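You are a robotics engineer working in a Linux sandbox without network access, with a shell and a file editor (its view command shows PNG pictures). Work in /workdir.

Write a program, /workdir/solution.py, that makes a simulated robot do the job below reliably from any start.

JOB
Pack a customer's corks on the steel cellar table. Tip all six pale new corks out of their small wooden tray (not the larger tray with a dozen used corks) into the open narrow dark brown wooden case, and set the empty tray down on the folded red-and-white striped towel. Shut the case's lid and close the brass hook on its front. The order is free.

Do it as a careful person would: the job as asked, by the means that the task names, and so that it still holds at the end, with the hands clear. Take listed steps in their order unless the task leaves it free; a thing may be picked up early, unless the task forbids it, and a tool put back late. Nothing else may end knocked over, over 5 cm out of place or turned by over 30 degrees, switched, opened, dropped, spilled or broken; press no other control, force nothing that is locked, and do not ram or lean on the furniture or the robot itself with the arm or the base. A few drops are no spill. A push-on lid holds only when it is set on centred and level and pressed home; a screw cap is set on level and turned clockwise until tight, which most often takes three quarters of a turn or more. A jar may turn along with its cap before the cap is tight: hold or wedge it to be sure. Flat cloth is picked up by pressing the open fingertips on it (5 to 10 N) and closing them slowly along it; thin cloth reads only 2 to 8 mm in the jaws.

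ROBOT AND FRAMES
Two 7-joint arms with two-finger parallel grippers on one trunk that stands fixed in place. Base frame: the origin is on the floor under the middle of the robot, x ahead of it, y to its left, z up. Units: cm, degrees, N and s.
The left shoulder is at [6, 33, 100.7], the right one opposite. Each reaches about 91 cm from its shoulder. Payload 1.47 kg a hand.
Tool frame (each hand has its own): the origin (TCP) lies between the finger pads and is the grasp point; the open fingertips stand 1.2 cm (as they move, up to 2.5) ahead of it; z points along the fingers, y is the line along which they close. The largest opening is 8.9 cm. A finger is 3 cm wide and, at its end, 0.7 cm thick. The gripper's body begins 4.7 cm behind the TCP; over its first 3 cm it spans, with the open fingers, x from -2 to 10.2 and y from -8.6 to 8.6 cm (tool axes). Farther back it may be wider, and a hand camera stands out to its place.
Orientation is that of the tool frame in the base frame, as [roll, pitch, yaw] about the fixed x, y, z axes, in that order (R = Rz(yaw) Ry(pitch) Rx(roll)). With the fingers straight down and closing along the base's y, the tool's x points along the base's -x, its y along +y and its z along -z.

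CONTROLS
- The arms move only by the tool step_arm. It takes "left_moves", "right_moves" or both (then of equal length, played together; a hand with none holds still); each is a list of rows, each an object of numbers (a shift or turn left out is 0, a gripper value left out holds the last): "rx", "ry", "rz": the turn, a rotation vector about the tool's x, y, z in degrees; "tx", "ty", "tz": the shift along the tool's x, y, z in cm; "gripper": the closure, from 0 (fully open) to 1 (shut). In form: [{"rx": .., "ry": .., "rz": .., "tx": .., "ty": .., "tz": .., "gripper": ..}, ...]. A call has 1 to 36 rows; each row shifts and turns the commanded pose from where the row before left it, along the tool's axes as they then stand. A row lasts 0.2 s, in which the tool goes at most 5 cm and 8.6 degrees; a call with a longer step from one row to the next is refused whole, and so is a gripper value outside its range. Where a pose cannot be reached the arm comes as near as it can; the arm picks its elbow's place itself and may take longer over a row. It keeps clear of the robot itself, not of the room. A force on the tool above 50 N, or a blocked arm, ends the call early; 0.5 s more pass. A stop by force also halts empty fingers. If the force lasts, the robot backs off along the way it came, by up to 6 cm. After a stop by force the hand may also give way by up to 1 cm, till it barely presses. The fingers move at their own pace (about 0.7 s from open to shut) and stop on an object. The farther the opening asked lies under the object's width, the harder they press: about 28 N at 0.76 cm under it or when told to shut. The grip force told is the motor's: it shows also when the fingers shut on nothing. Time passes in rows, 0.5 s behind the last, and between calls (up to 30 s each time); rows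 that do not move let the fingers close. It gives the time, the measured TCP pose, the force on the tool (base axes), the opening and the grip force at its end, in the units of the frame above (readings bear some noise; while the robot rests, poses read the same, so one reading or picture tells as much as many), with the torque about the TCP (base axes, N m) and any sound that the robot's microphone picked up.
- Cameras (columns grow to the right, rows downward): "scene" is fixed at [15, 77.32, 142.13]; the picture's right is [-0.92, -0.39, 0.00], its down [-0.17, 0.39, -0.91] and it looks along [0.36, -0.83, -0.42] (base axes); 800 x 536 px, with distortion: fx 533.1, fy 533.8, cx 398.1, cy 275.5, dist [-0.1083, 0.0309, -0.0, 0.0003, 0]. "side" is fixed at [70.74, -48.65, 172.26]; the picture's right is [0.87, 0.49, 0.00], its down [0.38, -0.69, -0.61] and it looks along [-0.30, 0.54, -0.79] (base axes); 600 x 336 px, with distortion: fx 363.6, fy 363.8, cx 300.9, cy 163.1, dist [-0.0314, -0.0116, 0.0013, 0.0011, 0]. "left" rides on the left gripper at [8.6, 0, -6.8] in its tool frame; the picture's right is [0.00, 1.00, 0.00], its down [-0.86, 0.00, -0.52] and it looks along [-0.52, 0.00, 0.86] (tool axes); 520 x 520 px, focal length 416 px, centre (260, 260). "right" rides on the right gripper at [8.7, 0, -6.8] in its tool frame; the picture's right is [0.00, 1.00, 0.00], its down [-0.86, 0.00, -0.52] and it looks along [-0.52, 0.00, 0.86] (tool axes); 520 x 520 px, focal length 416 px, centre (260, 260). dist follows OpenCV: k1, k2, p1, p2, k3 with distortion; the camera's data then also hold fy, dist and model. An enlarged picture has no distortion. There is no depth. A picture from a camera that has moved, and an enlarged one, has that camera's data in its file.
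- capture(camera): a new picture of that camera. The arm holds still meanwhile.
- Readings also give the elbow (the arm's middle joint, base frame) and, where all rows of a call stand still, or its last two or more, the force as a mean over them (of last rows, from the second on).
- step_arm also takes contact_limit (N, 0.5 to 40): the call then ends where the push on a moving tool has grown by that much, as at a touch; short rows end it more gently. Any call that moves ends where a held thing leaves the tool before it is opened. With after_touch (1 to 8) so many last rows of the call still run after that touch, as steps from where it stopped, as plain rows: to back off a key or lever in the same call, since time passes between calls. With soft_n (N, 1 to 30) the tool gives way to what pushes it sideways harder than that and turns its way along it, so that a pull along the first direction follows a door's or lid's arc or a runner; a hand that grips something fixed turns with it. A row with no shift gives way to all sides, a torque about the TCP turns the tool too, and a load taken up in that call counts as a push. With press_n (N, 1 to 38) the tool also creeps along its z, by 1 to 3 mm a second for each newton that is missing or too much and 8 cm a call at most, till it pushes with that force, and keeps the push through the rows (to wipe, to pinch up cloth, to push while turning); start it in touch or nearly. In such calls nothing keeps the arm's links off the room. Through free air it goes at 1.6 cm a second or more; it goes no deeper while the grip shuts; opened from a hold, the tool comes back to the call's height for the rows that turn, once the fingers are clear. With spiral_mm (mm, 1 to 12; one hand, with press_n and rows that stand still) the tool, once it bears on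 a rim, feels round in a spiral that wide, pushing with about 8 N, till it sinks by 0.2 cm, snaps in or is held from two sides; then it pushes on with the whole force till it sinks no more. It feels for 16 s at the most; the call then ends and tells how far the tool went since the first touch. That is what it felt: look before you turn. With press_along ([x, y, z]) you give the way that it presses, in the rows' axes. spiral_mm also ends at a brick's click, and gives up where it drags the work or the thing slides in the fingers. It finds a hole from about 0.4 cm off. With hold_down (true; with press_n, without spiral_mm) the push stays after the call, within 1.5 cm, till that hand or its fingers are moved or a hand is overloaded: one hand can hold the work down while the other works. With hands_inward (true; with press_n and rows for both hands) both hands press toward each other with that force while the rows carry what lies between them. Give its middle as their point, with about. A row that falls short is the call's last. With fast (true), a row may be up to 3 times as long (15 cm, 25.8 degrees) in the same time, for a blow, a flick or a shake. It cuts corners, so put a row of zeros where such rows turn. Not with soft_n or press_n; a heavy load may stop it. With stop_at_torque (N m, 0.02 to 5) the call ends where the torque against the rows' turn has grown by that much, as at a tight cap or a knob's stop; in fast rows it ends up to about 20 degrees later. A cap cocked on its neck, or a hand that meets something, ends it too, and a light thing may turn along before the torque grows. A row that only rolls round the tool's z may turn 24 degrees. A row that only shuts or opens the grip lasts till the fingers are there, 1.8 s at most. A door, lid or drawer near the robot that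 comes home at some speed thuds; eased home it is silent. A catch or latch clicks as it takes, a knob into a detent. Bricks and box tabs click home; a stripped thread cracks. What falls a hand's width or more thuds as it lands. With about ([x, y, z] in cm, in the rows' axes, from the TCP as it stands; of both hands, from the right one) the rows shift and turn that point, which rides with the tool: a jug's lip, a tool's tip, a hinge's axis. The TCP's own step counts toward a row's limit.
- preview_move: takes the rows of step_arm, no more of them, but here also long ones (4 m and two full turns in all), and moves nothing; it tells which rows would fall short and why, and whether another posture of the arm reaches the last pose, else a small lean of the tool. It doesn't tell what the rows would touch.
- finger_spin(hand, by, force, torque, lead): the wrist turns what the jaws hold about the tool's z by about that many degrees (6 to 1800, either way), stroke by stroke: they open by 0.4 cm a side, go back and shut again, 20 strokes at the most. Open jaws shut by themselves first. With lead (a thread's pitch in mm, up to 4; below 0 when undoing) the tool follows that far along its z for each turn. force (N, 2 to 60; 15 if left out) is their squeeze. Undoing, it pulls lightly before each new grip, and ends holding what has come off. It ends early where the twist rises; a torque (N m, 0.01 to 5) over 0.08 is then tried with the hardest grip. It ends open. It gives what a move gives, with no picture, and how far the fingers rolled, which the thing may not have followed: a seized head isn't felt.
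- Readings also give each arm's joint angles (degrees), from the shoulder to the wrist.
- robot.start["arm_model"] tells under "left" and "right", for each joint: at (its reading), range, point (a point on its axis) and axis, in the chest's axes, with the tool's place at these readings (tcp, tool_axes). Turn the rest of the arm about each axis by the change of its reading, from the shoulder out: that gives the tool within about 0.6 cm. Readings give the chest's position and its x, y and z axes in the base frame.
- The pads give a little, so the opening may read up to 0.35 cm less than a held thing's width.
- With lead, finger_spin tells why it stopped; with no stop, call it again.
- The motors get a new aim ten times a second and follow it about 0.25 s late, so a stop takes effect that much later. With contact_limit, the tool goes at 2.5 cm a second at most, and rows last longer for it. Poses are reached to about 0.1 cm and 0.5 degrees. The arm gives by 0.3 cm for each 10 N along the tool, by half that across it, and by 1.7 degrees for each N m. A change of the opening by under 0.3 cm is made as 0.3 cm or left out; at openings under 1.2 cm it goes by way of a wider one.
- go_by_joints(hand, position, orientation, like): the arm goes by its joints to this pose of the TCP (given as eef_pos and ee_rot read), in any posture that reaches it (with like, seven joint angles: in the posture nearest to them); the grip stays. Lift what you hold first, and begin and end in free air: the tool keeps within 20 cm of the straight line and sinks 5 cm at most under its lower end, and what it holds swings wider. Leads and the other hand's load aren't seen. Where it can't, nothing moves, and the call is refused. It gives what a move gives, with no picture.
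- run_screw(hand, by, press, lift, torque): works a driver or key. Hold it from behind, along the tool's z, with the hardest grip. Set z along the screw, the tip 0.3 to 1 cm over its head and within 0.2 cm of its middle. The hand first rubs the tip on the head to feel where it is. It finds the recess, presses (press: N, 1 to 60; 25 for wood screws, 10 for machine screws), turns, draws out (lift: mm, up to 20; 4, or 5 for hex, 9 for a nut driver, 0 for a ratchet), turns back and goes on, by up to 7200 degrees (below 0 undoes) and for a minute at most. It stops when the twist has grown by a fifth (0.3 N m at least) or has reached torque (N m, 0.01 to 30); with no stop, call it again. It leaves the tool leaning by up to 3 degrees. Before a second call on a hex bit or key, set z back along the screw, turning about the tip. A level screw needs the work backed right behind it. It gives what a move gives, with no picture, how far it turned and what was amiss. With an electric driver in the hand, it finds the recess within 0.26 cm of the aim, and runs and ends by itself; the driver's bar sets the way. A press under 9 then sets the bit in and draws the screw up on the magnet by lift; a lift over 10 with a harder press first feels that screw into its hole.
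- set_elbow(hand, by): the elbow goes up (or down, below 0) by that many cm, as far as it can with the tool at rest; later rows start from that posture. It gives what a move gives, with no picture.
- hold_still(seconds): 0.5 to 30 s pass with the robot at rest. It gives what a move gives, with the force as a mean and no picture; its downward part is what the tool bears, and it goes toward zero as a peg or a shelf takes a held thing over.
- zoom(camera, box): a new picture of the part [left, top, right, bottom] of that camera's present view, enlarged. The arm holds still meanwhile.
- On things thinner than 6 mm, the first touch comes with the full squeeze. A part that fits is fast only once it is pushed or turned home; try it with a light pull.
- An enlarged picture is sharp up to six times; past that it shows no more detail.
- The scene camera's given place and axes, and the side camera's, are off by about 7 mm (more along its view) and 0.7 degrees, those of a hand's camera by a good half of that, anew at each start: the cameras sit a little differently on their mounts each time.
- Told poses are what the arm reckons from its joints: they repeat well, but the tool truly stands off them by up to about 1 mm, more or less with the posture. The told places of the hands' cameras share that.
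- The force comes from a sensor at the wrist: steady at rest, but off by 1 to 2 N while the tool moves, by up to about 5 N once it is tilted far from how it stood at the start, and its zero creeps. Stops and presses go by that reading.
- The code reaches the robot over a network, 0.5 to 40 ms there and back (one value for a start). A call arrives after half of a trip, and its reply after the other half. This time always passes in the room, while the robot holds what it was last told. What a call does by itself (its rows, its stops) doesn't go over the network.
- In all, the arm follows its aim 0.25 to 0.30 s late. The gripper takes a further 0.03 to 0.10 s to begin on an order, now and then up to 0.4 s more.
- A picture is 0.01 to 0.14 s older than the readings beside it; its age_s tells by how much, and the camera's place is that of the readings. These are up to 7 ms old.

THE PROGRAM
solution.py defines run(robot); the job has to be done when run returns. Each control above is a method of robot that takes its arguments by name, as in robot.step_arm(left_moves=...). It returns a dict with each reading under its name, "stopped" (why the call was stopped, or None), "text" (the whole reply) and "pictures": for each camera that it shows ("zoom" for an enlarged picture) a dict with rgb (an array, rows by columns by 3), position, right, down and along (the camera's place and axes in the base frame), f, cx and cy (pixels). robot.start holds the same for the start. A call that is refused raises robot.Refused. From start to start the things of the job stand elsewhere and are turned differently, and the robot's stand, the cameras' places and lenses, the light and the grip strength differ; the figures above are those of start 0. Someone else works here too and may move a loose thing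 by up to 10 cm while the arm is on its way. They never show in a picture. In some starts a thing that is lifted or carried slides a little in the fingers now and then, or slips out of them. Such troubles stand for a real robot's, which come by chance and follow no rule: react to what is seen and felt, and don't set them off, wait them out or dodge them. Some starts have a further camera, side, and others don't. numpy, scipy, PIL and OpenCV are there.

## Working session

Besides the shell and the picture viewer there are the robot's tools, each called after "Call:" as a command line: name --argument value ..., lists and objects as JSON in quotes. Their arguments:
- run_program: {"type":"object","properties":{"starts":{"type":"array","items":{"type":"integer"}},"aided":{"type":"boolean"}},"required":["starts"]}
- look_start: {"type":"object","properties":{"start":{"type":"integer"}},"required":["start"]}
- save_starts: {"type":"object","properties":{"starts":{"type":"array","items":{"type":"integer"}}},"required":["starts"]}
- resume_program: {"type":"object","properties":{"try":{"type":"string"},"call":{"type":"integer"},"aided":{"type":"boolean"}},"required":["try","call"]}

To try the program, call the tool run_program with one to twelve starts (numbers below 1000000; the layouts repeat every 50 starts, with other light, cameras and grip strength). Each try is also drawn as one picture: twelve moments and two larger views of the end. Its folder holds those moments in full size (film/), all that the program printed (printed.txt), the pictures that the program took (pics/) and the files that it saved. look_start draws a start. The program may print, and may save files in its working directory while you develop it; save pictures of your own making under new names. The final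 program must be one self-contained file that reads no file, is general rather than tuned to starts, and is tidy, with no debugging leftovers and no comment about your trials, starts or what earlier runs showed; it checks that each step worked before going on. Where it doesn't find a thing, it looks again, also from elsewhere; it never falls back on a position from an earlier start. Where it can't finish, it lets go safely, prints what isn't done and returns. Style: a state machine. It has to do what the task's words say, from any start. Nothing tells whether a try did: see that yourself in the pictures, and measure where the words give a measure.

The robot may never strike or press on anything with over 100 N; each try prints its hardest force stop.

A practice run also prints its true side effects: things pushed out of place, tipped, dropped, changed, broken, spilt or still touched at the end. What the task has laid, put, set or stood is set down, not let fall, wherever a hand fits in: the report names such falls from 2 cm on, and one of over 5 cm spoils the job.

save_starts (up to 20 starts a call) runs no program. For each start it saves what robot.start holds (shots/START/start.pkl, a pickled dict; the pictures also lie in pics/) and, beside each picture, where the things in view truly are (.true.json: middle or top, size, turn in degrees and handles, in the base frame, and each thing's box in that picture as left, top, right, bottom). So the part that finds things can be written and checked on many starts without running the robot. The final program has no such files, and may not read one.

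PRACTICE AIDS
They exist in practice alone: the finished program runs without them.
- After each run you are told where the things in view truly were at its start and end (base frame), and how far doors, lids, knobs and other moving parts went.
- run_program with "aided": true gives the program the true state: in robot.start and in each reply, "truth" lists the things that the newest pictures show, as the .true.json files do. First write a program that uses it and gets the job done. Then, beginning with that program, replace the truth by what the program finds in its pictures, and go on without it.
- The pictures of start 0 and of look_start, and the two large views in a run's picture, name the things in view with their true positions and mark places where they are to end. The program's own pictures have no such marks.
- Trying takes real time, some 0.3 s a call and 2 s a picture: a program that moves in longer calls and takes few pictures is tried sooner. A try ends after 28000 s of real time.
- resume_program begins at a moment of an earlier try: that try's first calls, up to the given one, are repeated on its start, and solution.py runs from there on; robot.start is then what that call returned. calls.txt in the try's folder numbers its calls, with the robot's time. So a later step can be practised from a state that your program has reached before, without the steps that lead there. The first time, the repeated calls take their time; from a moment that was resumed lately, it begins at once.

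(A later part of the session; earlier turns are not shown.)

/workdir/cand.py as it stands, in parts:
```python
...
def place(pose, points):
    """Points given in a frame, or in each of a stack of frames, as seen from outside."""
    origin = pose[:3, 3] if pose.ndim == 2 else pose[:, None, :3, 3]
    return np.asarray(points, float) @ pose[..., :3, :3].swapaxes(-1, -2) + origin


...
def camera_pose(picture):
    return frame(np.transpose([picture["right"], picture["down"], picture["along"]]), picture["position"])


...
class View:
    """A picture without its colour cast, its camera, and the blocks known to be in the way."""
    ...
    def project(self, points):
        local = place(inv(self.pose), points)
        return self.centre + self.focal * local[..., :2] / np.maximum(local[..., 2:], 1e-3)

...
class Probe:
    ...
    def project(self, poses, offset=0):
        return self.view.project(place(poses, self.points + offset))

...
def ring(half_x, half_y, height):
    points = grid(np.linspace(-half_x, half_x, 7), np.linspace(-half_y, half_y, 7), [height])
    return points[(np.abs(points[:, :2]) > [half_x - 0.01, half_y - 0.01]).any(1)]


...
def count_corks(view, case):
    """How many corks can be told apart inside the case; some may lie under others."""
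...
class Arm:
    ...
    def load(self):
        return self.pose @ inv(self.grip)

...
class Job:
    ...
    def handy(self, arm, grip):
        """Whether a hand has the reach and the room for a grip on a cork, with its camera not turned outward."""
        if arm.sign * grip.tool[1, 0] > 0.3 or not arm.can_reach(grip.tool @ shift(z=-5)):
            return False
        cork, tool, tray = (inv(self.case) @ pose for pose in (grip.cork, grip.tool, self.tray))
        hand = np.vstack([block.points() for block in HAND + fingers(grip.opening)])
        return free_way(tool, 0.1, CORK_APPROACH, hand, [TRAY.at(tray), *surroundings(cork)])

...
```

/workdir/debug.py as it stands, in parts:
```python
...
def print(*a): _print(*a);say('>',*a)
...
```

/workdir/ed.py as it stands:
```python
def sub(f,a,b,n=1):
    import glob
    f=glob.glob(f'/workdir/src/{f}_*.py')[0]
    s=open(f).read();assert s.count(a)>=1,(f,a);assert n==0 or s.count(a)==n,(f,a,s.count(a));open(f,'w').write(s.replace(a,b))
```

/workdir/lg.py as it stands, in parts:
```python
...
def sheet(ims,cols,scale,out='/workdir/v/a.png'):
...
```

Call:
run_program --starts '[0,3,4,5,7,8,10,12]' --aided true

```text
start 0: the program ran to its end; ended at 355 s after 184 calls; force stops 0; side effects: none; picture: runs/033_start0/film.png
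truly, at the start (base frame, cm): cork tray middle [49.1, -19.2, 89.1], turned 6.0 degrees; presentation case middle [54.7, 3.0, 91.7], turned -90.0 degrees; new cork middle [44.9, -22.4, 90.8], turned -44.0 degrees; new cork middle [49.4, -22.0, 90.8], turned 9.0 degrees; new cork middle [53.9, -21.5, 90.8], turned 62.0 degrees; new cork middle [44.3, -16.9, 90.8], turned -9.0 degrees; new cork middle [48.8, -16.4, 90.8], turned 87.0 degrees; new cork middle [53.3, -16.0, 90.8], turned -140.0 degrees; folded tea towel middle [61.2, 27.4, 88.8], turned -89.0 degrees; sommelier case lid middle [62.7, 2.9, 100.9], turned to 105.0 degrees (shut 0.0, open 105.0); sommelier case hook middle [48.2, 4.6, 92.6], turned to 70.0 degrees (shut 0.0, open 70.0)
truly, at the end (base frame, cm): cork tray middle [61.0, 26.6, 90.8], turned 90.0 degrees; presentation case middle [54.8, 2.8, 91.7], turned -89.0 degrees; new cork middle [56.5, 3.3, 90.9], turned 160.0 degrees; new cork middle [57.5, 8.0, 89.8], turned 21.0 degrees; new cork middle [58.1, -6.2, 89.8], turned -3.0 degrees; new cork middle [54.0, -3.1, 89.8], turned 113.0 degrees; new cork middle [54.2, -6.0, 89.8], turned -59.0 degrees; new cork middle [57.3, 0.6, 89.9], turned 141.0 degrees; folded tea towel middle [61.2, 27.4, 88.8], turned -90.0 degrees; sommelier case lid middle [54.7, 2.7, 96.3], turned to -0.0 degrees (shut 0.0, open 105.0); sommelier case hook middle [48.2, 3.2, 94.1], turned to 0.0 degrees (shut 0.0, open 70.0)
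truly, parts that move: sommelier case lid turns from 0 (shut) to 105 (open) degrees: 105 at the start, -0 to 105 on the way, -0 at the end; sommelier case hook turns from 0 (shut) to 70 (open) degrees: 70 at the start, -0 to 70 on the way, 0 at the end; cork mill drawer slides from 0 (shut) to 120 (open) mm: 0 at the start, 0 to 0 on the way, 0 at the end; cork mill front roller turns from 0 (shut) to 360 (open) degrees: 0 at the start, 0 to 0 on the way, 0 at the end; haze meter power switch turns from 0 (shut) to 70 (open) degrees: 0 at the start, 0 to 0 on the way, 0 at the end; cork mill rear roller turns from 0 (shut) to 360 (open) degrees: 0 at the start, 0 to 0 on the way, 0 at the end
carry: the right hand lost its hold
carry: the right hand lost its hold
Only 4 corks can be told apart in the case; the table is searched for others.
Done: tip the corks into the case
Done: set the tray down on the towel
Done: shut the lid
Done: close the hook

start 3: the program ran to its end; ended at 313 s after 157 calls; force stops 0; side effects: none; picture: runs/033_start3/film.png
truly, at the start (base frame, cm): cork tray middle [64.8, -32.0, 89.1], turned 7.0 degrees; presentation case middle [59.0, -8.5, 91.7], turned -90.0 degrees; new cork middle [60.7, -35.4, 90.8], turned -42.0 degrees; new cork middle [65.2, -34.8, 90.8], turned 10.0 degrees; new cork middle [69.6, -34.2, 90.8], turned 63.0 degrees; new cork middle [60.0, -29.8, 90.8], turned -7.0 degrees; new cork middle [64.4, -29.2, 90.8], turned 89.0 degrees; new cork middle [68.9, -28.6, 90.8], turned -138.0 degrees; folded tea towel middle [55.2, 16.5, 88.8], turned -108.0 degrees; sommelier case lid middle [67.0, -8.6, 100.9], turned to 105.0 degrees (shut 0.0, open 105.0); sommelier case hook middle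 [52.5, -6.9, 92.6], turned to 70.0 degrees (shut 0.0, open 70.0)
truly, at the end (base frame, cm): cork tray middle [55.0, 15.9, 90.8], turned 90.0 degrees; presentation case middle [59.1, -9.1, 91.7], turned -88.0 degrees; new cork middle [61.2, -12.3, 89.8], turned 123.0 degrees; new cork middle [61.2, -4.0, 89.8], turned -90.0 degrees; new cork middle [60.2, -16.5, 89.8], turned 90.0 degrees; new cork middle [61.3, -6.4, 90.9], turned 4.0 degrees; new cork middle [60.0, -1.5, 89.8], turned 95.0 degrees; new cork middle [57.9, -7.7, 89.8], turned 33.0 degrees; folded tea towel middle [55.2, 16.5, 88.8], turned -108.0 degrees; sommelier case lid middle [59.0, -9.2, 96.3], turned to -0.0 degrees (shut 0.0, open 105.0); sommelier case hook middle [52.5, -8.8, 94.1], turned to 0.0 degrees (shut 0.0, open 70.0)
truly, parts that move: sommelier case lid turns from 0 (shut) to 105 (open) degrees: 105 at the start, -0 to 105 on the way, -0 at the end; sommelier case hook turns from 0 (shut) to 70 (open) degrees: 70 at the start, -0 to 70 on the way, 0 at the end; haze meter power switch turns from 0 (shut) to 70 (open) degrees: 0 at the start, 0 to 0 on the way, 0 at the end; haze meter door turns from 0 (shut) to 110 (open) degrees: 0 at the start, 0 to 0 on the way, 0 at the end; cork mill rear roller turns from 0 (shut) to 360 (open) degrees: 0 at the start, 0 to 0 on the way, 0 at the end; cork mill drawer slides from 0 (shut) to 120 (open) mm: 0 at the start, 0 to 0 on the way, 0 at the end; cork mill crank turns from 0 (shut) to 360 (open) degrees: 0 at the start, 0 to 0 on the way, 0 at the end
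carry: the right hand lost its hold
Only 5 corks can be told apart in the case; the table is searched for others.
Done: tip the corks into the case
Done: set the tray down on the towel
Done: shut the lid
Done: close the hook

start 4: the program ran to its end; ended at 305 s after 167 calls; force stops 0; side effects: none; picture: runs/033_start4/film.png
truly, at the start (base frame, cm): cork tray middle [59.2, -30.5, 89.1], turned 90.0 degrees; presentation case middle [63.4, -7.0, 91.7], turned -90.0 degrees; new cork middle [62.0, -35.0, 90.8], turned 40.0 degrees; new cork middle [62.0, -30.5, 90.8], turned 93.0 degrees; new cork middle [62.0, -26.0, 90.8], turned 146.0 degrees; new cork middle [56.4, -35.0, 90.8], turned 75.0 degrees; new cork middle [56.4, -30.5, 90.8], turned 172.0 degrees; new cork middle [56.4, -26.0, 90.8], turned -55.0 degrees; folded tea towel middle [63.4, 15.0, 88.8], turned 90.0 degrees; sommelier case lid middle [71.4, -7.0, 100.9], turned to 105.0 degrees (shut 0.0, open 105.0); sommelier case hook middle [56.9, -5.4, 92.6], turned to 70.0 degrees (shut 0.0, open 70.0)
truly, at the end (base frame, cm): cork tray middle [63.4, 15.1, 90.8], turned 90.0 degrees; presentation case middle [63.4, -7.3, 91.7], turned -89.0 degrees; new cork middle [67.0, -5.7, 89.8], turned 1.0 degrees; new cork middle [64.5, 0.1, 90.8], turned 98.0 degrees; new cork middle [60.1, -2.5, 89.8], turned 1.0 degrees; new cork middle [65.9, -11.6, 89.8], turned -155.0 degrees; new cork middle [60.9, 2.3, 90.7], turned 81.0 degrees; new cork middle [65.4, -2.1, 89.8], turned 85.0 degrees; folded tea towel middle [63.4, 15.0, 88.8], turned 90.0 degrees; sommelier case lid middle [63.3, -7.3, 96.3], turned to -0.0 degrees (shut 0.0, open 105.0); sommelier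 case hook middle [56.9, -6.9, 94.1], turned to 0.0 degrees (shut 0.0, open 70.0)
truly, parts that move: sommelier case lid turns from 0 (shut) to 105 (open) degrees: 105 at the start, -0 to 105 on the way, -0 at the end; sommelier case hook turns from 0 (shut) to 70 (open) degrees: 70 at the start, -0 to 70 on the way, 0 at the end; cork mill drawer slides from 0 (shut) to 120 (open) mm: 0 at the start, 0 to 0 on the way, 0 at the end; cork mill front roller turns from 0 (shut) to 360 (open) degrees: 0 at the start, 0 to 0 on the way, 0 at the end; cork mill crank turns from 0 (shut) to 360 (open) degrees: 0 at the start, 0 to 0 on the way, 0 at the end; cork mill rear roller turns from 0 (shut) to 360 (open) degrees: 0 at the start, 0 to 0 on the way, 0 at the end
carry: the right hand lost its hold
carry: the right hand lost its hold
carry: the right hand lost its hold
Only 5 corks can be told apart in the case; the table is searched for others.
Done: tip the corks into the case
Done: set the tray down on the towel
Done: shut the lid
Done: close the hook

start 5: the program ran to its end; ended at 416 s after 183 calls; force stops 0; side effects: none; picture: runs/033_start5/film.png
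truly, at the start (base frame, cm): cork tray middle [56.0, -24.2, 89.1], turned 169.0 degrees; presentation case middle [58.8, -2.0, 91.7], turned -90.0 degrees; new cork middle [61.0, -22.3, 90.8], turned 119.0 degrees; new cork middle [56.5, -21.5, 90.8], turned 172.0 degrees; new cork middle [52.1, -20.6, 90.8], turned -135.0 degrees; new cork middle [59.9, -27.8, 90.8], turned 154.0 degrees; new cork middle [55.5, -26.9, 90.8], turned -110.0 degrees; new cork middle [51.0, -26.1, 90.8], turned 24.0 degrees; folded tea towel middle [64.0, 22.2, 88.8], turned -178.0 degrees; sommelier case lid middle [66.8, -2.1, 100.9], turned to 105.0 degrees (shut 0.0, open 105.0); sommelier case hook middle [52.3, -0.4, 92.6], turned to 70.0 degrees (shut 0.0, open 70.0)
truly, at the end (base frame, cm): cork tray middle [62.8, 21.7, 90.8], turned -90.0 degrees; presentation case middle [58.8, -2.3, 91.7], turned -89.0 degrees; new cork middle [56.2, -6.6, 90.5], turned -150.0 degrees; new cork middle [58.9, 7.4, 89.8], turned 115.0 degrees; new cork middle [59.1, 3.1, 89.8], turned 37.0 degrees; new cork middle [59.8, -2.9, 90.9], turned -67.0 degrees; new cork middle [57.5, -4.3, 89.8], turned 48.0 degrees; new cork middle [60.4, -9.0, 89.8], turned -1.0 degrees; folded tea towel middle [64.0, 22.2, 88.8], turned -178.0 degrees; sommelier case lid middle [58.7, -2.3, 96.3], turned to -0.0 degrees (shut 0.0, open 105.0); sommelier case hook middle [52.3, -1.9, 94.1], turned to 0.0 degrees (shut 0.0, open 70.0)
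truly, parts that move: sommelier case lid turns from 0 (shut) to 105 (open) degrees: 105 at the start, -0 to 105 on the way, -0 at the end; sommelier case hook turns from 0 (shut) to 70 (open) degrees: 70 at the start, -0 to 70 on the way, 0 at the end; cork mill drawer slides from 0 (shut) to 120 (open) mm: 0 at the start, 0 to 0 on the way, 0 at the end; cork mill front roller turns from 0 (shut) to 360 (open) degrees: 0 at the start, 0 to 0 on the way, 0 at the end; cork mill crank turns from 0 (shut) to 360 (open) degrees: 0 at the start, 0 to 0 on the way, 0 at the end
carry: the right hand lost its hold
Only 2 corks can be told apart in the case; the table is searched for others.
Done: tip the corks into the case
Done: set the tray down on the towel
Done: shut the lid
Done: close the hook

start 7: the program ran to its end; ended at 234 s after 120 calls; force stops 0; side effects: none; picture: runs/033_start7/film.png
truly, at the start (base frame, cm): cork tray middle [63.6, -19.8, 89.1], turned 174.0 degrees; presentation case middle [71.3, 3.0, 91.7], turned -90.0 degrees; new cork middle [68.4, -17.5, 90.8], turned 124.0 degrees; new cork middle [63.9, -17.0, 90.8], turned 176.0 degrees; new cork middle [59.4, -16.5, 90.8], turned -131.0 degrees; new cork middle [67.8, -23.1, 90.8], turned 159.0 degrees; new cork middle [63.3, -22.6, 90.8], turned -105.0 degrees; new cork middle [58.8, -22.1, 90.8], turned 28.0 degrees; folded tea towel middle [71.3, 25.0, 88.8], turned 90.0 degrees; sommelier case lid middle [79.3, 3.0, 100.9], turned to 105.0 degrees (shut 0.0, open 105.0); sommelier case hook middle [64.8, 4.7, 92.6], turned to 70.0 degrees (shut 0.0, open 70.0)
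truly, at the end (base frame, cm): cork tray middle [70.8, 25.1, 90.8], turned -90.0 degrees; presentation case middle [71.3, 2.6, 91.7], turned -89.0 degrees; new cork middle [71.0, 11.9, 89.8], turned -151.0 degrees; new cork middle [70.3, 4.3, 89.8], turned 70.0 degrees; new cork middle [69.6, -6.3, 89.8], turned 59.0 degrees; new cork middle [72.5, 7.4, 89.8], turned -111.0 degrees; new cork middle [72.3, -0.7, 89.8], turned -145.0 degrees; new cork middle [74.8, 2.6, 89.8], turned 179.0 degrees; folded tea towel middle [71.3, 25.0, 88.8], turned 90.0 degrees; sommelier case lid middle [71.2, 2.5, 96.3], turned to -0.0 degrees (shut 0.0, open 105.0); sommelier case hook middle [64.8, 2.9, 94.1], turned to 0.0 degrees (shut 0.0, open 70.0)
truly, parts that move: sommelier case lid turns from 0 (shut) to 105 (open) degrees: 105 at the start, -0 to 105 on the way, -0 at the end; sommelier case hook turns from 0 (shut) to 70 (open) degrees: 70 at the start, -0 to 70 on the way, 0 at the end; cork mill drawer slides from 0 (shut) to 120 (open) mm: 0 at the start, 0 to 0 on the way, 0 at the end; cork mill front roller turns from 0 (shut) to 360 (open) degrees: 0 at the start, 0 to 0 on the way, 0 at the end; cork mill rear roller turns from 0 (shut) to 360 (open) degrees: 0 at the start, 0 to 0 on the way, 0 at the end; haze meter power switch turns from 0 (shut) to 70 (open) degrees: 0 at the start, 0 to 0 on the way, 0 at the end; cork mill crank turns from 0 (shut) to 360 (open) degrees: 0 at the start, 0 to 0 on the way, 0 at the end
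carry: the right hand lost its hold
Done: tip the corks into the case
Done: set the tray down on the towel
Done: shut the lid
Done: close the hook

start 8: the program ran to its end; ended at 366 s after 162 calls; force stops 0; side effects: new cork on the floor; new cork on the floor; picture: runs/033_start8/film.png
truly, at the start (base frame, cm): cork tray middle [59.8, -35.7, 89.1], turned -2.0 degrees; presentation case middle [45.4, -7.0, 91.7], turned -90.0 degrees; new cork middle [55.2, -38.3, 90.8], turned -52.0 degrees; new cork middle [59.7, -38.5, 90.8], turned 1.0 degrees; new cork middle [64.2, -38.6, 90.8], turned 54.0 degrees; new cork middle [55.4, -32.7, 90.8], turned -17.0 degrees; new cork middle [59.9, -32.9, 90.8], turned 80.0 degrees; new cork middle [64.4, -33.0, 90.8], turned -147.0 degrees; folded tea towel middle [45.4, 15.0, 88.8], turned 90.0 degrees; sommelier case lid middle [53.4, -7.1, 100.9], turned to 105.0 degrees (shut 0.0, open 105.0); sommelier case hook middle [38.9, -5.4, 92.6], turned to 70.0 degrees (shut 0.0, open 70.0); measuring jug middle [41.9, -47.9, 95.2], turned -90.0 degrees
truly, at the end (base frame, cm): cork tray middle [45.6, 15.6, 90.8], turned 90.0 degrees; presentation case middle [45.4, -7.4, 91.7], turned -89.0 degrees; new cork middle [15.9, -59.3, 1.1], turned 49.0 degrees; new cork middle [1.3, -55.5, 1.1], turned 111.0 degrees; new cork middle [45.5, -40.1, 89.1], turned -156.0 degrees; new cork middle [46.8, -14.3, 89.9], turned 3.0 degrees; new cork middle [46.1, -5.4, 89.8], turned 1.0 degrees; new cork middle [48.3, -14.3, 92.9], turned -133.0 degrees; folded tea towel middle [45.4, 15.0, 88.8], turned 90.0 degrees; sommelier case lid middle [45.4, -7.5, 96.3], turned to -0.0 degrees (shut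 0.0, open 105.0); sommelier case hook middle [38.9, -7.0, 94.1], turned to 0.0 degrees (shut 0.0, open 70.0)
truly, parts that move: sommelier case lid turns from 0 (shut) to 105 (open) degrees: 105 at the start, -0 to 105 on the way, -0 at the end; sommelier case hook turns from 0 (shut) to 70 (open) degrees: 70 at the start, -0 to 70 on the way, 0 at the end; cork mill front roller turns from 0 (shut) to 360 (open) degrees: 0 at the start, 0 to 0 on the way, 0 at the end; haze meter power switch turns from 0 (shut) to 70 (open) degrees: 0 at the start, 0 to 0 on the way, 0 at the end; haze meter door turns from 0 (shut) to 110 (open) degrees: 0 at the start, 0 to 0 on the way, 0 at the end; cork mill drawer slides from 0 (shut) to 120 (open) mm: 0 at the start, 0 to 0 on the way, 0 at the end; cork mill crank turns from 0 (shut) to 360 (open) degrees: 0 at the start, 0 to 0 on the way, 0 at the end; cork mill rear roller turns from 0 (shut) to 360 (open) degrees: 0 at the start, 0 to 0 on the way, 0 at the end
carry: the right hand lost its hold
Only 0 corks can be told apart in the case; the table is searched for others.
Done: tip the corks into the case
Done: set the tray down on the towel
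Done: shut the lid
Done: close the hook

start 10: the program ran to its end; ended at 278 s after 163 calls; force stops 0; side effects: none; picture: runs/033_start10/film.png
truly, at the start (base frame, cm): cork tray middle [62.2, -24.0, 89.1], turned -180.0 degrees; presentation case middle [62.2, -2.0, 91.7], turned -90.0 degrees; new cork middle [66.7, -21.2, 90.8], turned 130.0 degrees; new cork middle [62.2, -21.2, 90.8], turned -177.0 degrees; new cork middle [57.7, -21.2, 90.8], turned -124.0 degrees; new cork middle [66.7, -26.8, 90.8], turned 165.0 degrees; new cork middle [62.2, -26.8, 90.8], turned -99.0 degrees; new cork middle [57.7, -26.8, 90.8], turned 35.0 degrees; folded tea towel middle [62.2, 20.0, 88.8], turned 90.0 degrees; sommelier case lid middle [70.2, -2.0, 100.9], turned to 105.0 degrees (shut 0.0, open 105.0); sommelier case hook middle [55.7, -0.4, 92.6], turned to 70.0 degrees (shut 0.0, open 70.0)
truly, at the end (base frame, cm): cork tray middle [61.6, 20.2, 90.8], turned -90.0 degrees; presentation case middle [62.2, -2.5, 91.7], turned -89.0 degrees; new cork middle [62.3, 4.9, 89.8], turned 65.0 degrees; new cork middle [61.4, 2.6, 90.2], turned -145.0 degrees; new cork middle [60.1, -11.0, 89.9], turned -130.0 degrees; new cork middle [58.6, 0.1, 89.8], turned 2.0 degrees; new cork middle [63.1, -1.3, 89.8], turned -55.0 degrees; new cork middle [65.1, -4.5, 89.8], turned 165.0 degrees; folded tea towel middle [62.2, 20.0, 88.8], turned 90.0 degrees; sommelier case lid middle [62.2, -2.5, 96.3], turned to -0.0 degrees (shut 0.0, open 105.0); sommelier case hook middle [55.7, -2.1, 94.1], turned to 0.0 degrees (shut 0.0, open 70.0)
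truly, parts that move: sommelier case lid turns from 0 (shut) to 105 (open) degrees: 105 at the start, -0 to 105 on the way, -0 at the end; sommelier case hook turns from 0 (shut) to 70 (open) degrees: 70 at the start, -0 to 70 on the way, 0 at the end; cork mill drawer slides from 0 (shut) to 120 (open) mm: 0 at the start, 0 to 0 on the way, 0 at the end; cork mill front roller turns from 0 (shut) to 360 (open) degrees: 0 at the start, 0 to 0 on the way, 0 at the end; cork mill rear roller turns from 0 (shut) to 360 (open) degrees: 0 at the start, 0 to 0 on the way, 0 at the end; cork mill crank turns from 0 (shut) to 360 (open) degrees: 0 at the start, 0 to 0 on the way, 0 at the end; haze meter power switch turns from 0 (shut) to 70 (open) degrees: 0 at the start, 0 to 0 on the way, 0 at the end
carry: the right hand lost its hold
Only 5 corks can be told apart in the case; the table is searched for others.
Done: tip the corks into the case
Done: set the tray down on the towel
Done: shut the lid
Done: close the hook

start 12: the program ran to its end; ended at 325 s after 151 calls; force stops 0; side effects: none; picture: runs/033_start12/film.png
truly, at the start (base frame, cm): cork tray middle [63.5, -19.0, 89.1], turned 180.0 degrees; presentation case middle [63.5, 3.0, 91.7], turned -90.0 degrees; new cork middle [68.0, -16.2, 90.8], turned 130.0 degrees; new cork middle [63.5, -16.2, 90.8], turned -177.0 degrees; new cork middle [59.0, -16.2, 90.8], turned -124.0 degrees; new cork middle [68.0, -21.8, 90.8], turned 165.0 degrees; new cork middle [63.5, -21.8, 90.8], turned -99.0 degrees; new cork middle [59.0, -21.8, 90.8], turned 35.0 degrees; folded tea towel middle [63.5, 25.0, 88.8], turned 90.0 degrees; sommelier case lid middle [71.5, 2.9, 100.9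], turned to 105.0 degrees (shut 0.0, open 105.0); sommelier case hook middle [57.0, 4.6, 92.6], turned to 70.0 degrees (shut 0.0, open 70.0)
truly, at the end (base frame, cm): cork tray middle [63.1, 25.0, 90.8], turned -90.0 degrees; presentation case middle [63.7, 2.4, 91.7], turned -88.0 degrees; new cork middle [62.2, 13.0, 89.8], turned -88.0 degrees; new cork middle [63.7, 9.5, 89.8], turned 105.0 degrees; new cork middle [67.2, -0.5, 89.8], turned 177.0 degrees; new cork middle [67.4, -28.0, 89.1], turned -16.0 degrees; new cork middle [61.6, -4.6, 89.8], turned -91.0 degrees; new cork middle [61.3, -1.6, 89.8], turned -91.0 degrees; folded tea towel middle [63.5, 25.0, 88.8], turned 90.0 degrees; sommelier case lid middle [63.7, 2.4, 96.3], turned to -0.0 degrees (shut 0.0, open 105.0); sommelier case hook middle [57.2, 2.7, 94.1], turned to 0.0 degrees (shut 0.0, open 70.0)
truly, parts that move: sommelier case lid turns from 0 (shut) to 105 (open) degrees: 105 at the start, -0 to 105 on the way, -0 at the end; sommelier case hook turns from 0 (shut) to 70 (open) degrees: 70 at the start, -0 to 70 on the way, 0 at the end; cork mill front roller turns from 0 (shut) to 360 (open) degrees: 0 at the start, 0 to 0 on the way, 0 at the end; cork mill drawer slides from 0 (shut) to 120 (open) mm: 0 at the start, 0 to 0 on the way, 0 at the end; cork mill rear roller turns from 0 (shut) to 360 (open) degrees: 0 at the start, 0 to 0 on the way, 0 at the end; cork mill crank turns from 0 (shut) to 360 (open) degrees: 0 at the start, 0 to 0 on the way, 0 at the end; haze meter door turns from 0 (shut) to 110 (open) degrees: 0 at the start, 0 to 0 on the way, 0 at the end
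carry: the right hand lost its hold
Only 3 corks can be told apart in the case; the table is searched for others.
Done: tip the corks into the case
Done: set the tray down on the towel
Done: shut the lid
Done: close the hook
```

```bash
cd /workdir; for s in 8 12; do echo == $s; sed -n '/^count/,/^shut/p' runs/033_start$s/debug.txt | cut -c1-170; done; for s in 0 3 4 5 10; do echo == $s; sed -n '/^count/,/^shut/p' runs/033_start$s/debug.txt | grep '!!\|corks\|LOST'| cut -c1-150; done; cat lg.py | head -30; cat mont.py
```

```text
== 8
count 164.0
  #22 r [0.50 0.95] case[-0.3, 0.0, 0.2] corks 0
> Only 0 corks can be told apart in the case; the table is searched for others.
search 167.7
  #23 r
  #24 l
  #25 r
  #26 l
  #27 r
  #28 l
  #29 r
  #30 l
gather 196.6
  #31 r
  #32 r [0.53 1.00] [0.45 1.00] [0.71 1.00] [0.65 1.00] [0.46 1.00]
  !! fetch [-6.6, -26.3, 1.2] 13 4.4 5.7 z [0.1, -0.5, -0.9] cam [-0.2, 0.8, -0.5]
  !! got True
  #33 r
  #34 r [0.47 1.00] [0.53 1.00] [0.60 1.00]
  !! fetch [-0.7, -27.0, 1.2] 85 4.4 6.0 z [0.6, -0.2, -0.8] cam [0.7, -0.2, 0.6]
  !! got True
  #35 r
  #36 r [0.69 1.00] [0.00 0.00 NO]
  #37 r
  #38 r [0.48 1.00] [0.64 1.00]
  !! fetch [2.5, -25.3, 2.2] -19 2.4 3.7 z [0.6, 0.0, -0.8] cam [0.8, 0.0, 0.6]
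  !! got True
  #39 r
  #40 r [0.00 0.00 NO]
   LOST [] SPOTS 0
shut 329.2
== 12
count 152.3
  #21 r [0.56 0.98] [0.53 0.98] case[0.2, -0.4, -0.1] corks 3
> Only 3 corks can be told apart in the case; the table is searched for others.
search 156.1
  #22 r
  #23 l
  #24 r
  #25 l
  #26 r
  #27 l
  #28 r
  #29 l
gather 184.8
  #30 r
  #31 r [0.00 0.00 NO] [0.79 1.00] [0.60 1.00]
  #32 r
  #33 r [0.71 1.00] [0.44 1.00] [0.47 1.00]
  !! fetch [-6.3, -30.0, 1.2] 117 2.4 4.4 z [0.3, -0.4, -0.9] cam [-0.5, 0.7, -0.5]
  !! got True
   joints right [9.1, -10.5, -17.2, 78.2, 7.4, 112.9, -165.9] None
  #34 l
  #35 l
  #36 r
  #37 r [0.39 1.00 NO] [0.52 1.00]
  !! fetch [-2.3, -31.6, 1.2] 95 2.4 3.7 z [0.0, -0.5, -0.9] cam [-0.1, 0.9, -0.5]
  !! got True
  #38 r
  #39 r [0.00 0.00 NO]
   LOST [] SPOTS 0
shut 287.7
== 0
  #28 r [0.62 0.96] case[-0.0, 0.3, -0.3] corks 4
> Only 4 corks can be told apart in the case; the table is searched for others.
  !! fetch [2.0, -24.5, 1.2] -1 2.4 3.7 z [0.6, -0.0, -0.8] cam [0.8, -0.0, 0.6]
  !! got True
   LOST [] SPOTS 0
== 3
  #22 r [0.50 0.97] case[-0.2, -0.1, 0.1] corks 5
> Only 5 corks can be told apart in the case; the table is searched for others.
  !! fetch [10.0, -25.2, 1.2] 167 2.4 3.7 z [0.6, -0.1, -0.8] cam [0.7, -0.2, 0.6]
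  !! got True
   LOST [] SPOTS 0
== 4
  #33 r [0.55 0.96] [0.50 0.96] case[-0.0, 0.2, -0.4] corks 5
> Only 5 corks can be told apart in the case; the table is searched for others.
   LOST [] SPOTS 0
== 5
  #21 r [0.54 0.97] case[0.1, 0.2, 0.0] corks 2
> Only 2 corks can be told apart in the case; the table is searched for others.
  !! fetch [-11.1, -35.1, 1.2] 62 4.4 5.7 z [0.4, -0.2, -0.9] cam [-0.8, 0.4, -0.5]
  !! got True
  !! fetch [-7.1, -33.0, 1.2] 68 2.4 3.7 z [-0.2, -0.5, -0.9] cam [0.3, 0.8, -0.5]
  !! got True
  !! fetch [2.2, -31.1, 1.2] 142 2.4 3.7 z [0.4, -0.3, -0.9] cam [-0.7, 0.5, -0.5]
  !! got True
  !! fetch [-3.3, -28.5, 1.2] 63 4.4 5.7 z [0.4, -0.2, -0.9] cam [-0.8, 0.4, -0.5]
  !! got True
   LOST [] SPOTS 0
== 10
  #25 r [0.48 0.92] case[-0.2, 0.1, 0.2] corks 5
> Only 5 corks can be told apart in the case; the table is searched for others.
   LOST [] SPOTS 0
import pickle,cv2,numpy as np,sys
def load(run):
    d=pickle.load(open(f'/workdir/runs/{run}/log.pkl','rb'))
    for e in d['log']: e['pic']['rgb']=cv2.imdecode(e['pic']['jpg'],1)
    return d
def sheet(ims,cols,scale,out='/workdir/v/a.png'):
    o=[]
    for name,im in ims:
        im=cv2.resize(im[:,:,::-1],None,fx=scale,fy=scale,interpolation=cv2.INTER_AREA if scale<1 else cv2.INTER_CUBIC).copy()
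        cv2.putText(im,name,(3,14),0,.45,(0,255,0),1);o.append(im)
    h=max(i.shape[0] for i in o);w=max(i.shape[1] for i in o)
    M=np.zeros(((len(o)+cols-1)//cols*h,cols*w,3),np.uint8)
    for k,i in enumerate(o): M[k//cols*h:k//cols*h+i.shape[0],k%cols*w:k%cols*w+i.shape[1]]=i
    cv2.imwrite(out,M)
if __name__=='__main__':
    ims=[]
    for a in sys.argv[3:]:
        run,tags=a.split(':');d=load(run)
        for i,e in enumerate(d['log']):
            if e['tag'] in tags.split(',') or str(i) in tags.split(','): ims.append((f"{run[-8:]} {i} {e['tag']} {e['cam'][0]}",e['pic']['rgb']))
    sheet(ims,int(sys.argv[1]),float(sys.argv[2]))
import sys,cv2,numpy as np
def mont(files,cols,scale,out):
    ims=[cv2.imread(f) for f in files]
    ims=[cv2.resize(i,None,fx=scale,fy=scale,interpolation=cv2.INTER_AREA if scale<1 else cv2.INTER_CUBIC) for i in ims]
    h=max(i.shape[0] for i in ims);w=max(i.shape[1] for i in ims)
    rows=(len(ims)+cols-1)//cols
    M=np.zeros((rows*h,cols*w,3),np.uint8)
    for k,i in enumerate(ims):
        r,c=divmod(k,cols);M[r*h:r*h+i.shape[0],c*w:c*w+i.shape[1]]=i
        cv2.putText(M,files[k].replace('pics/','').replace('.png','')[-26:],(c*w+3,r*h+14),cv2.FONT_HERSHEY_SIMPLEX,0.45,(0,255,0),1)
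    cv2.imwrite(out,M)
if __name__=='__main__':
    mont(sys.argv[4:],int(sys.argv[1]),float(sys.argv[2]),sys.argv[3])
```

```bash
cd /workdir; python3 lg.py 3 0.8 033_start8:23,36,40 033_start12:31,37,39
```

```text
(no output)
```

View /workdir/v/a.png

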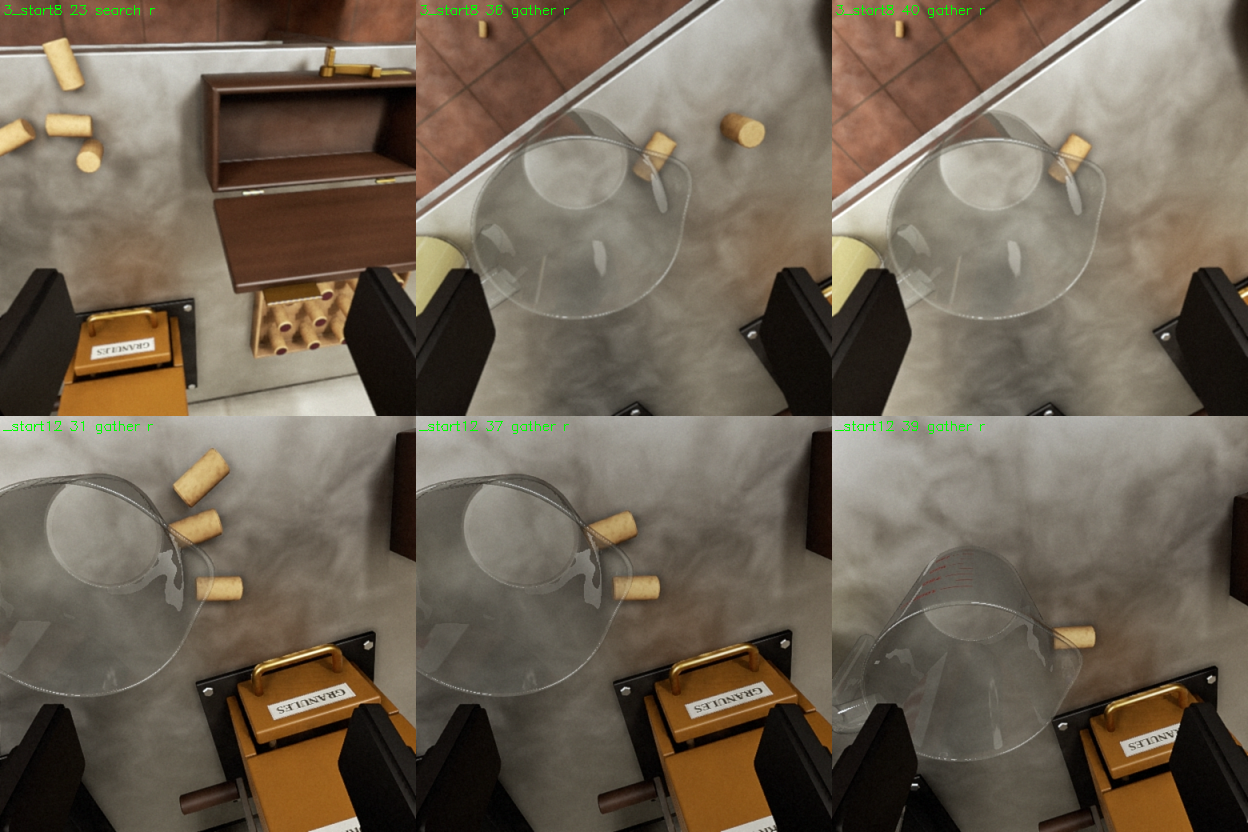

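```bash
cd /workdir; cat > t42.py <<'E'
from cand import *
import lg,glob,os,pickle
D=[]
for r in sorted(glob.glob('runs/02[5-9]_*')+glob.glob('runs/03*')):
    if not os.path.exists(r+'/log.pkl'): continue
    try: L=pickle.load(open(r+'/log.pkl','rb'))['log']
    except Exception: continue
    for i,e in enumerate(L):
        if e['tag']=='count':
            e['pic']['rgb']=cv2.imdecode(e['pic']['jpg'],1);case=L[i+1]['case'] if i+1<len(L) else e['case'];D.append((r[5:],e,case));break
pickle.dump(D,open('t42.pkl','wb'))
ims=[];N=[]
for r,e,case in D:
    v=View(e['pic'],camera_pose(e['pic'])@e['mount'],e['white']);n=count_corks(v,case);N.append(n)
    if n<6 and not r.startswith('033'):
        p=v.project(place(case,ring(6,13,5)));a=np.clip(p.min(0).astype(int),0,519);b=p.max(0).astype(int)
        ims.append((f'{r} {n}',e['pic']['rgb'][a[1]:b[1],a[0]:b[0]]))
print(len(D),Counter(N),len(ims));lg.sheet(ims[:12],3,1.1)
E
python3 t42.py
```

```text
26 Counter({6: 14, 5: 8, 4: 1, 3: 1, 2: 1, 0: 1}) 5
```

View /workdir/v/a.png

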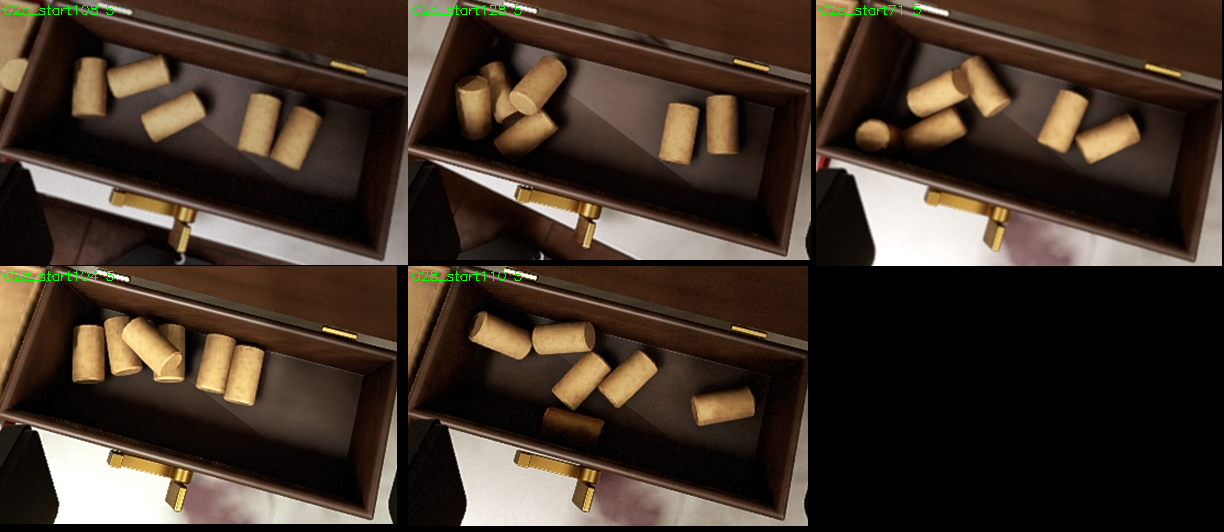

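```bash
cd /workdir; python3 - <<'E'
from ed import sub
sub('e','min(-33, y - 7)','min(-33, y - 5.5)')
E
cat src/[a-g]_*.py > cand.py; sed -i 's/if arm.sign \* grip.tool\[1, 0\] > 0.3 or not/if (arm.sign * grip.tool[1, 0] > 0.3 and grip.tool[0,0] < -0.45) or not/' cand.py; python3 t40.py | cut -c1-900 | grep -v '^IK'
```

```text
ranges [-175. -116. -175.   -3. -175.  -95. -175.] [175. 118. 175. 181. 175. 178. 175.]
free 0.91 140
end 0.64 87
front 0.64 73
cpu 0.6368584294899999
[(56, -8, 1, 98), (48, 6, -15, 19), (46, 1, -14, 3), (50, 6, -16, 7), (57, -8, 2, 97), (56, -8, 7, 126), (60, -8, 0, 56), (52, -8, -9, 55), (70, 6, -15, 160), (59, 9, 10, 143), (55, 7, -14, 14), (65, -8, 4, 103), (45, 9, -4, 170), (52, 6, -16, 4), (68, 4, -15, 35), (54, -9, 3, 30), (48, 6, -16, 12), (62, -9, -6, 61), (65, 7, -14, 42), (46, -7, -5, 73), (63, -8, 5, 93), (66, 8, 11, 128), (54, 9, 3, 83), (57, 7, -15, 41), (47, -1, -14, 2), (65, 7, -15, 18), (55, -8, 1, 102), (71, 8, -15, 164), (50, 7, -18, 83), (57, -8, 1, 54), (68, -9, 4, 48), (50, -8, -2, 65), (70, 2, -15, 28), (61, 9, -15, 168), (68, -9, 1, 29), (53, -8, 9, 103), (59, -8, 2, 86), (68, 5, -15, 132), (54, 9, -2, 127), (63, -8, 1, 71)]
bad 83 230
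```

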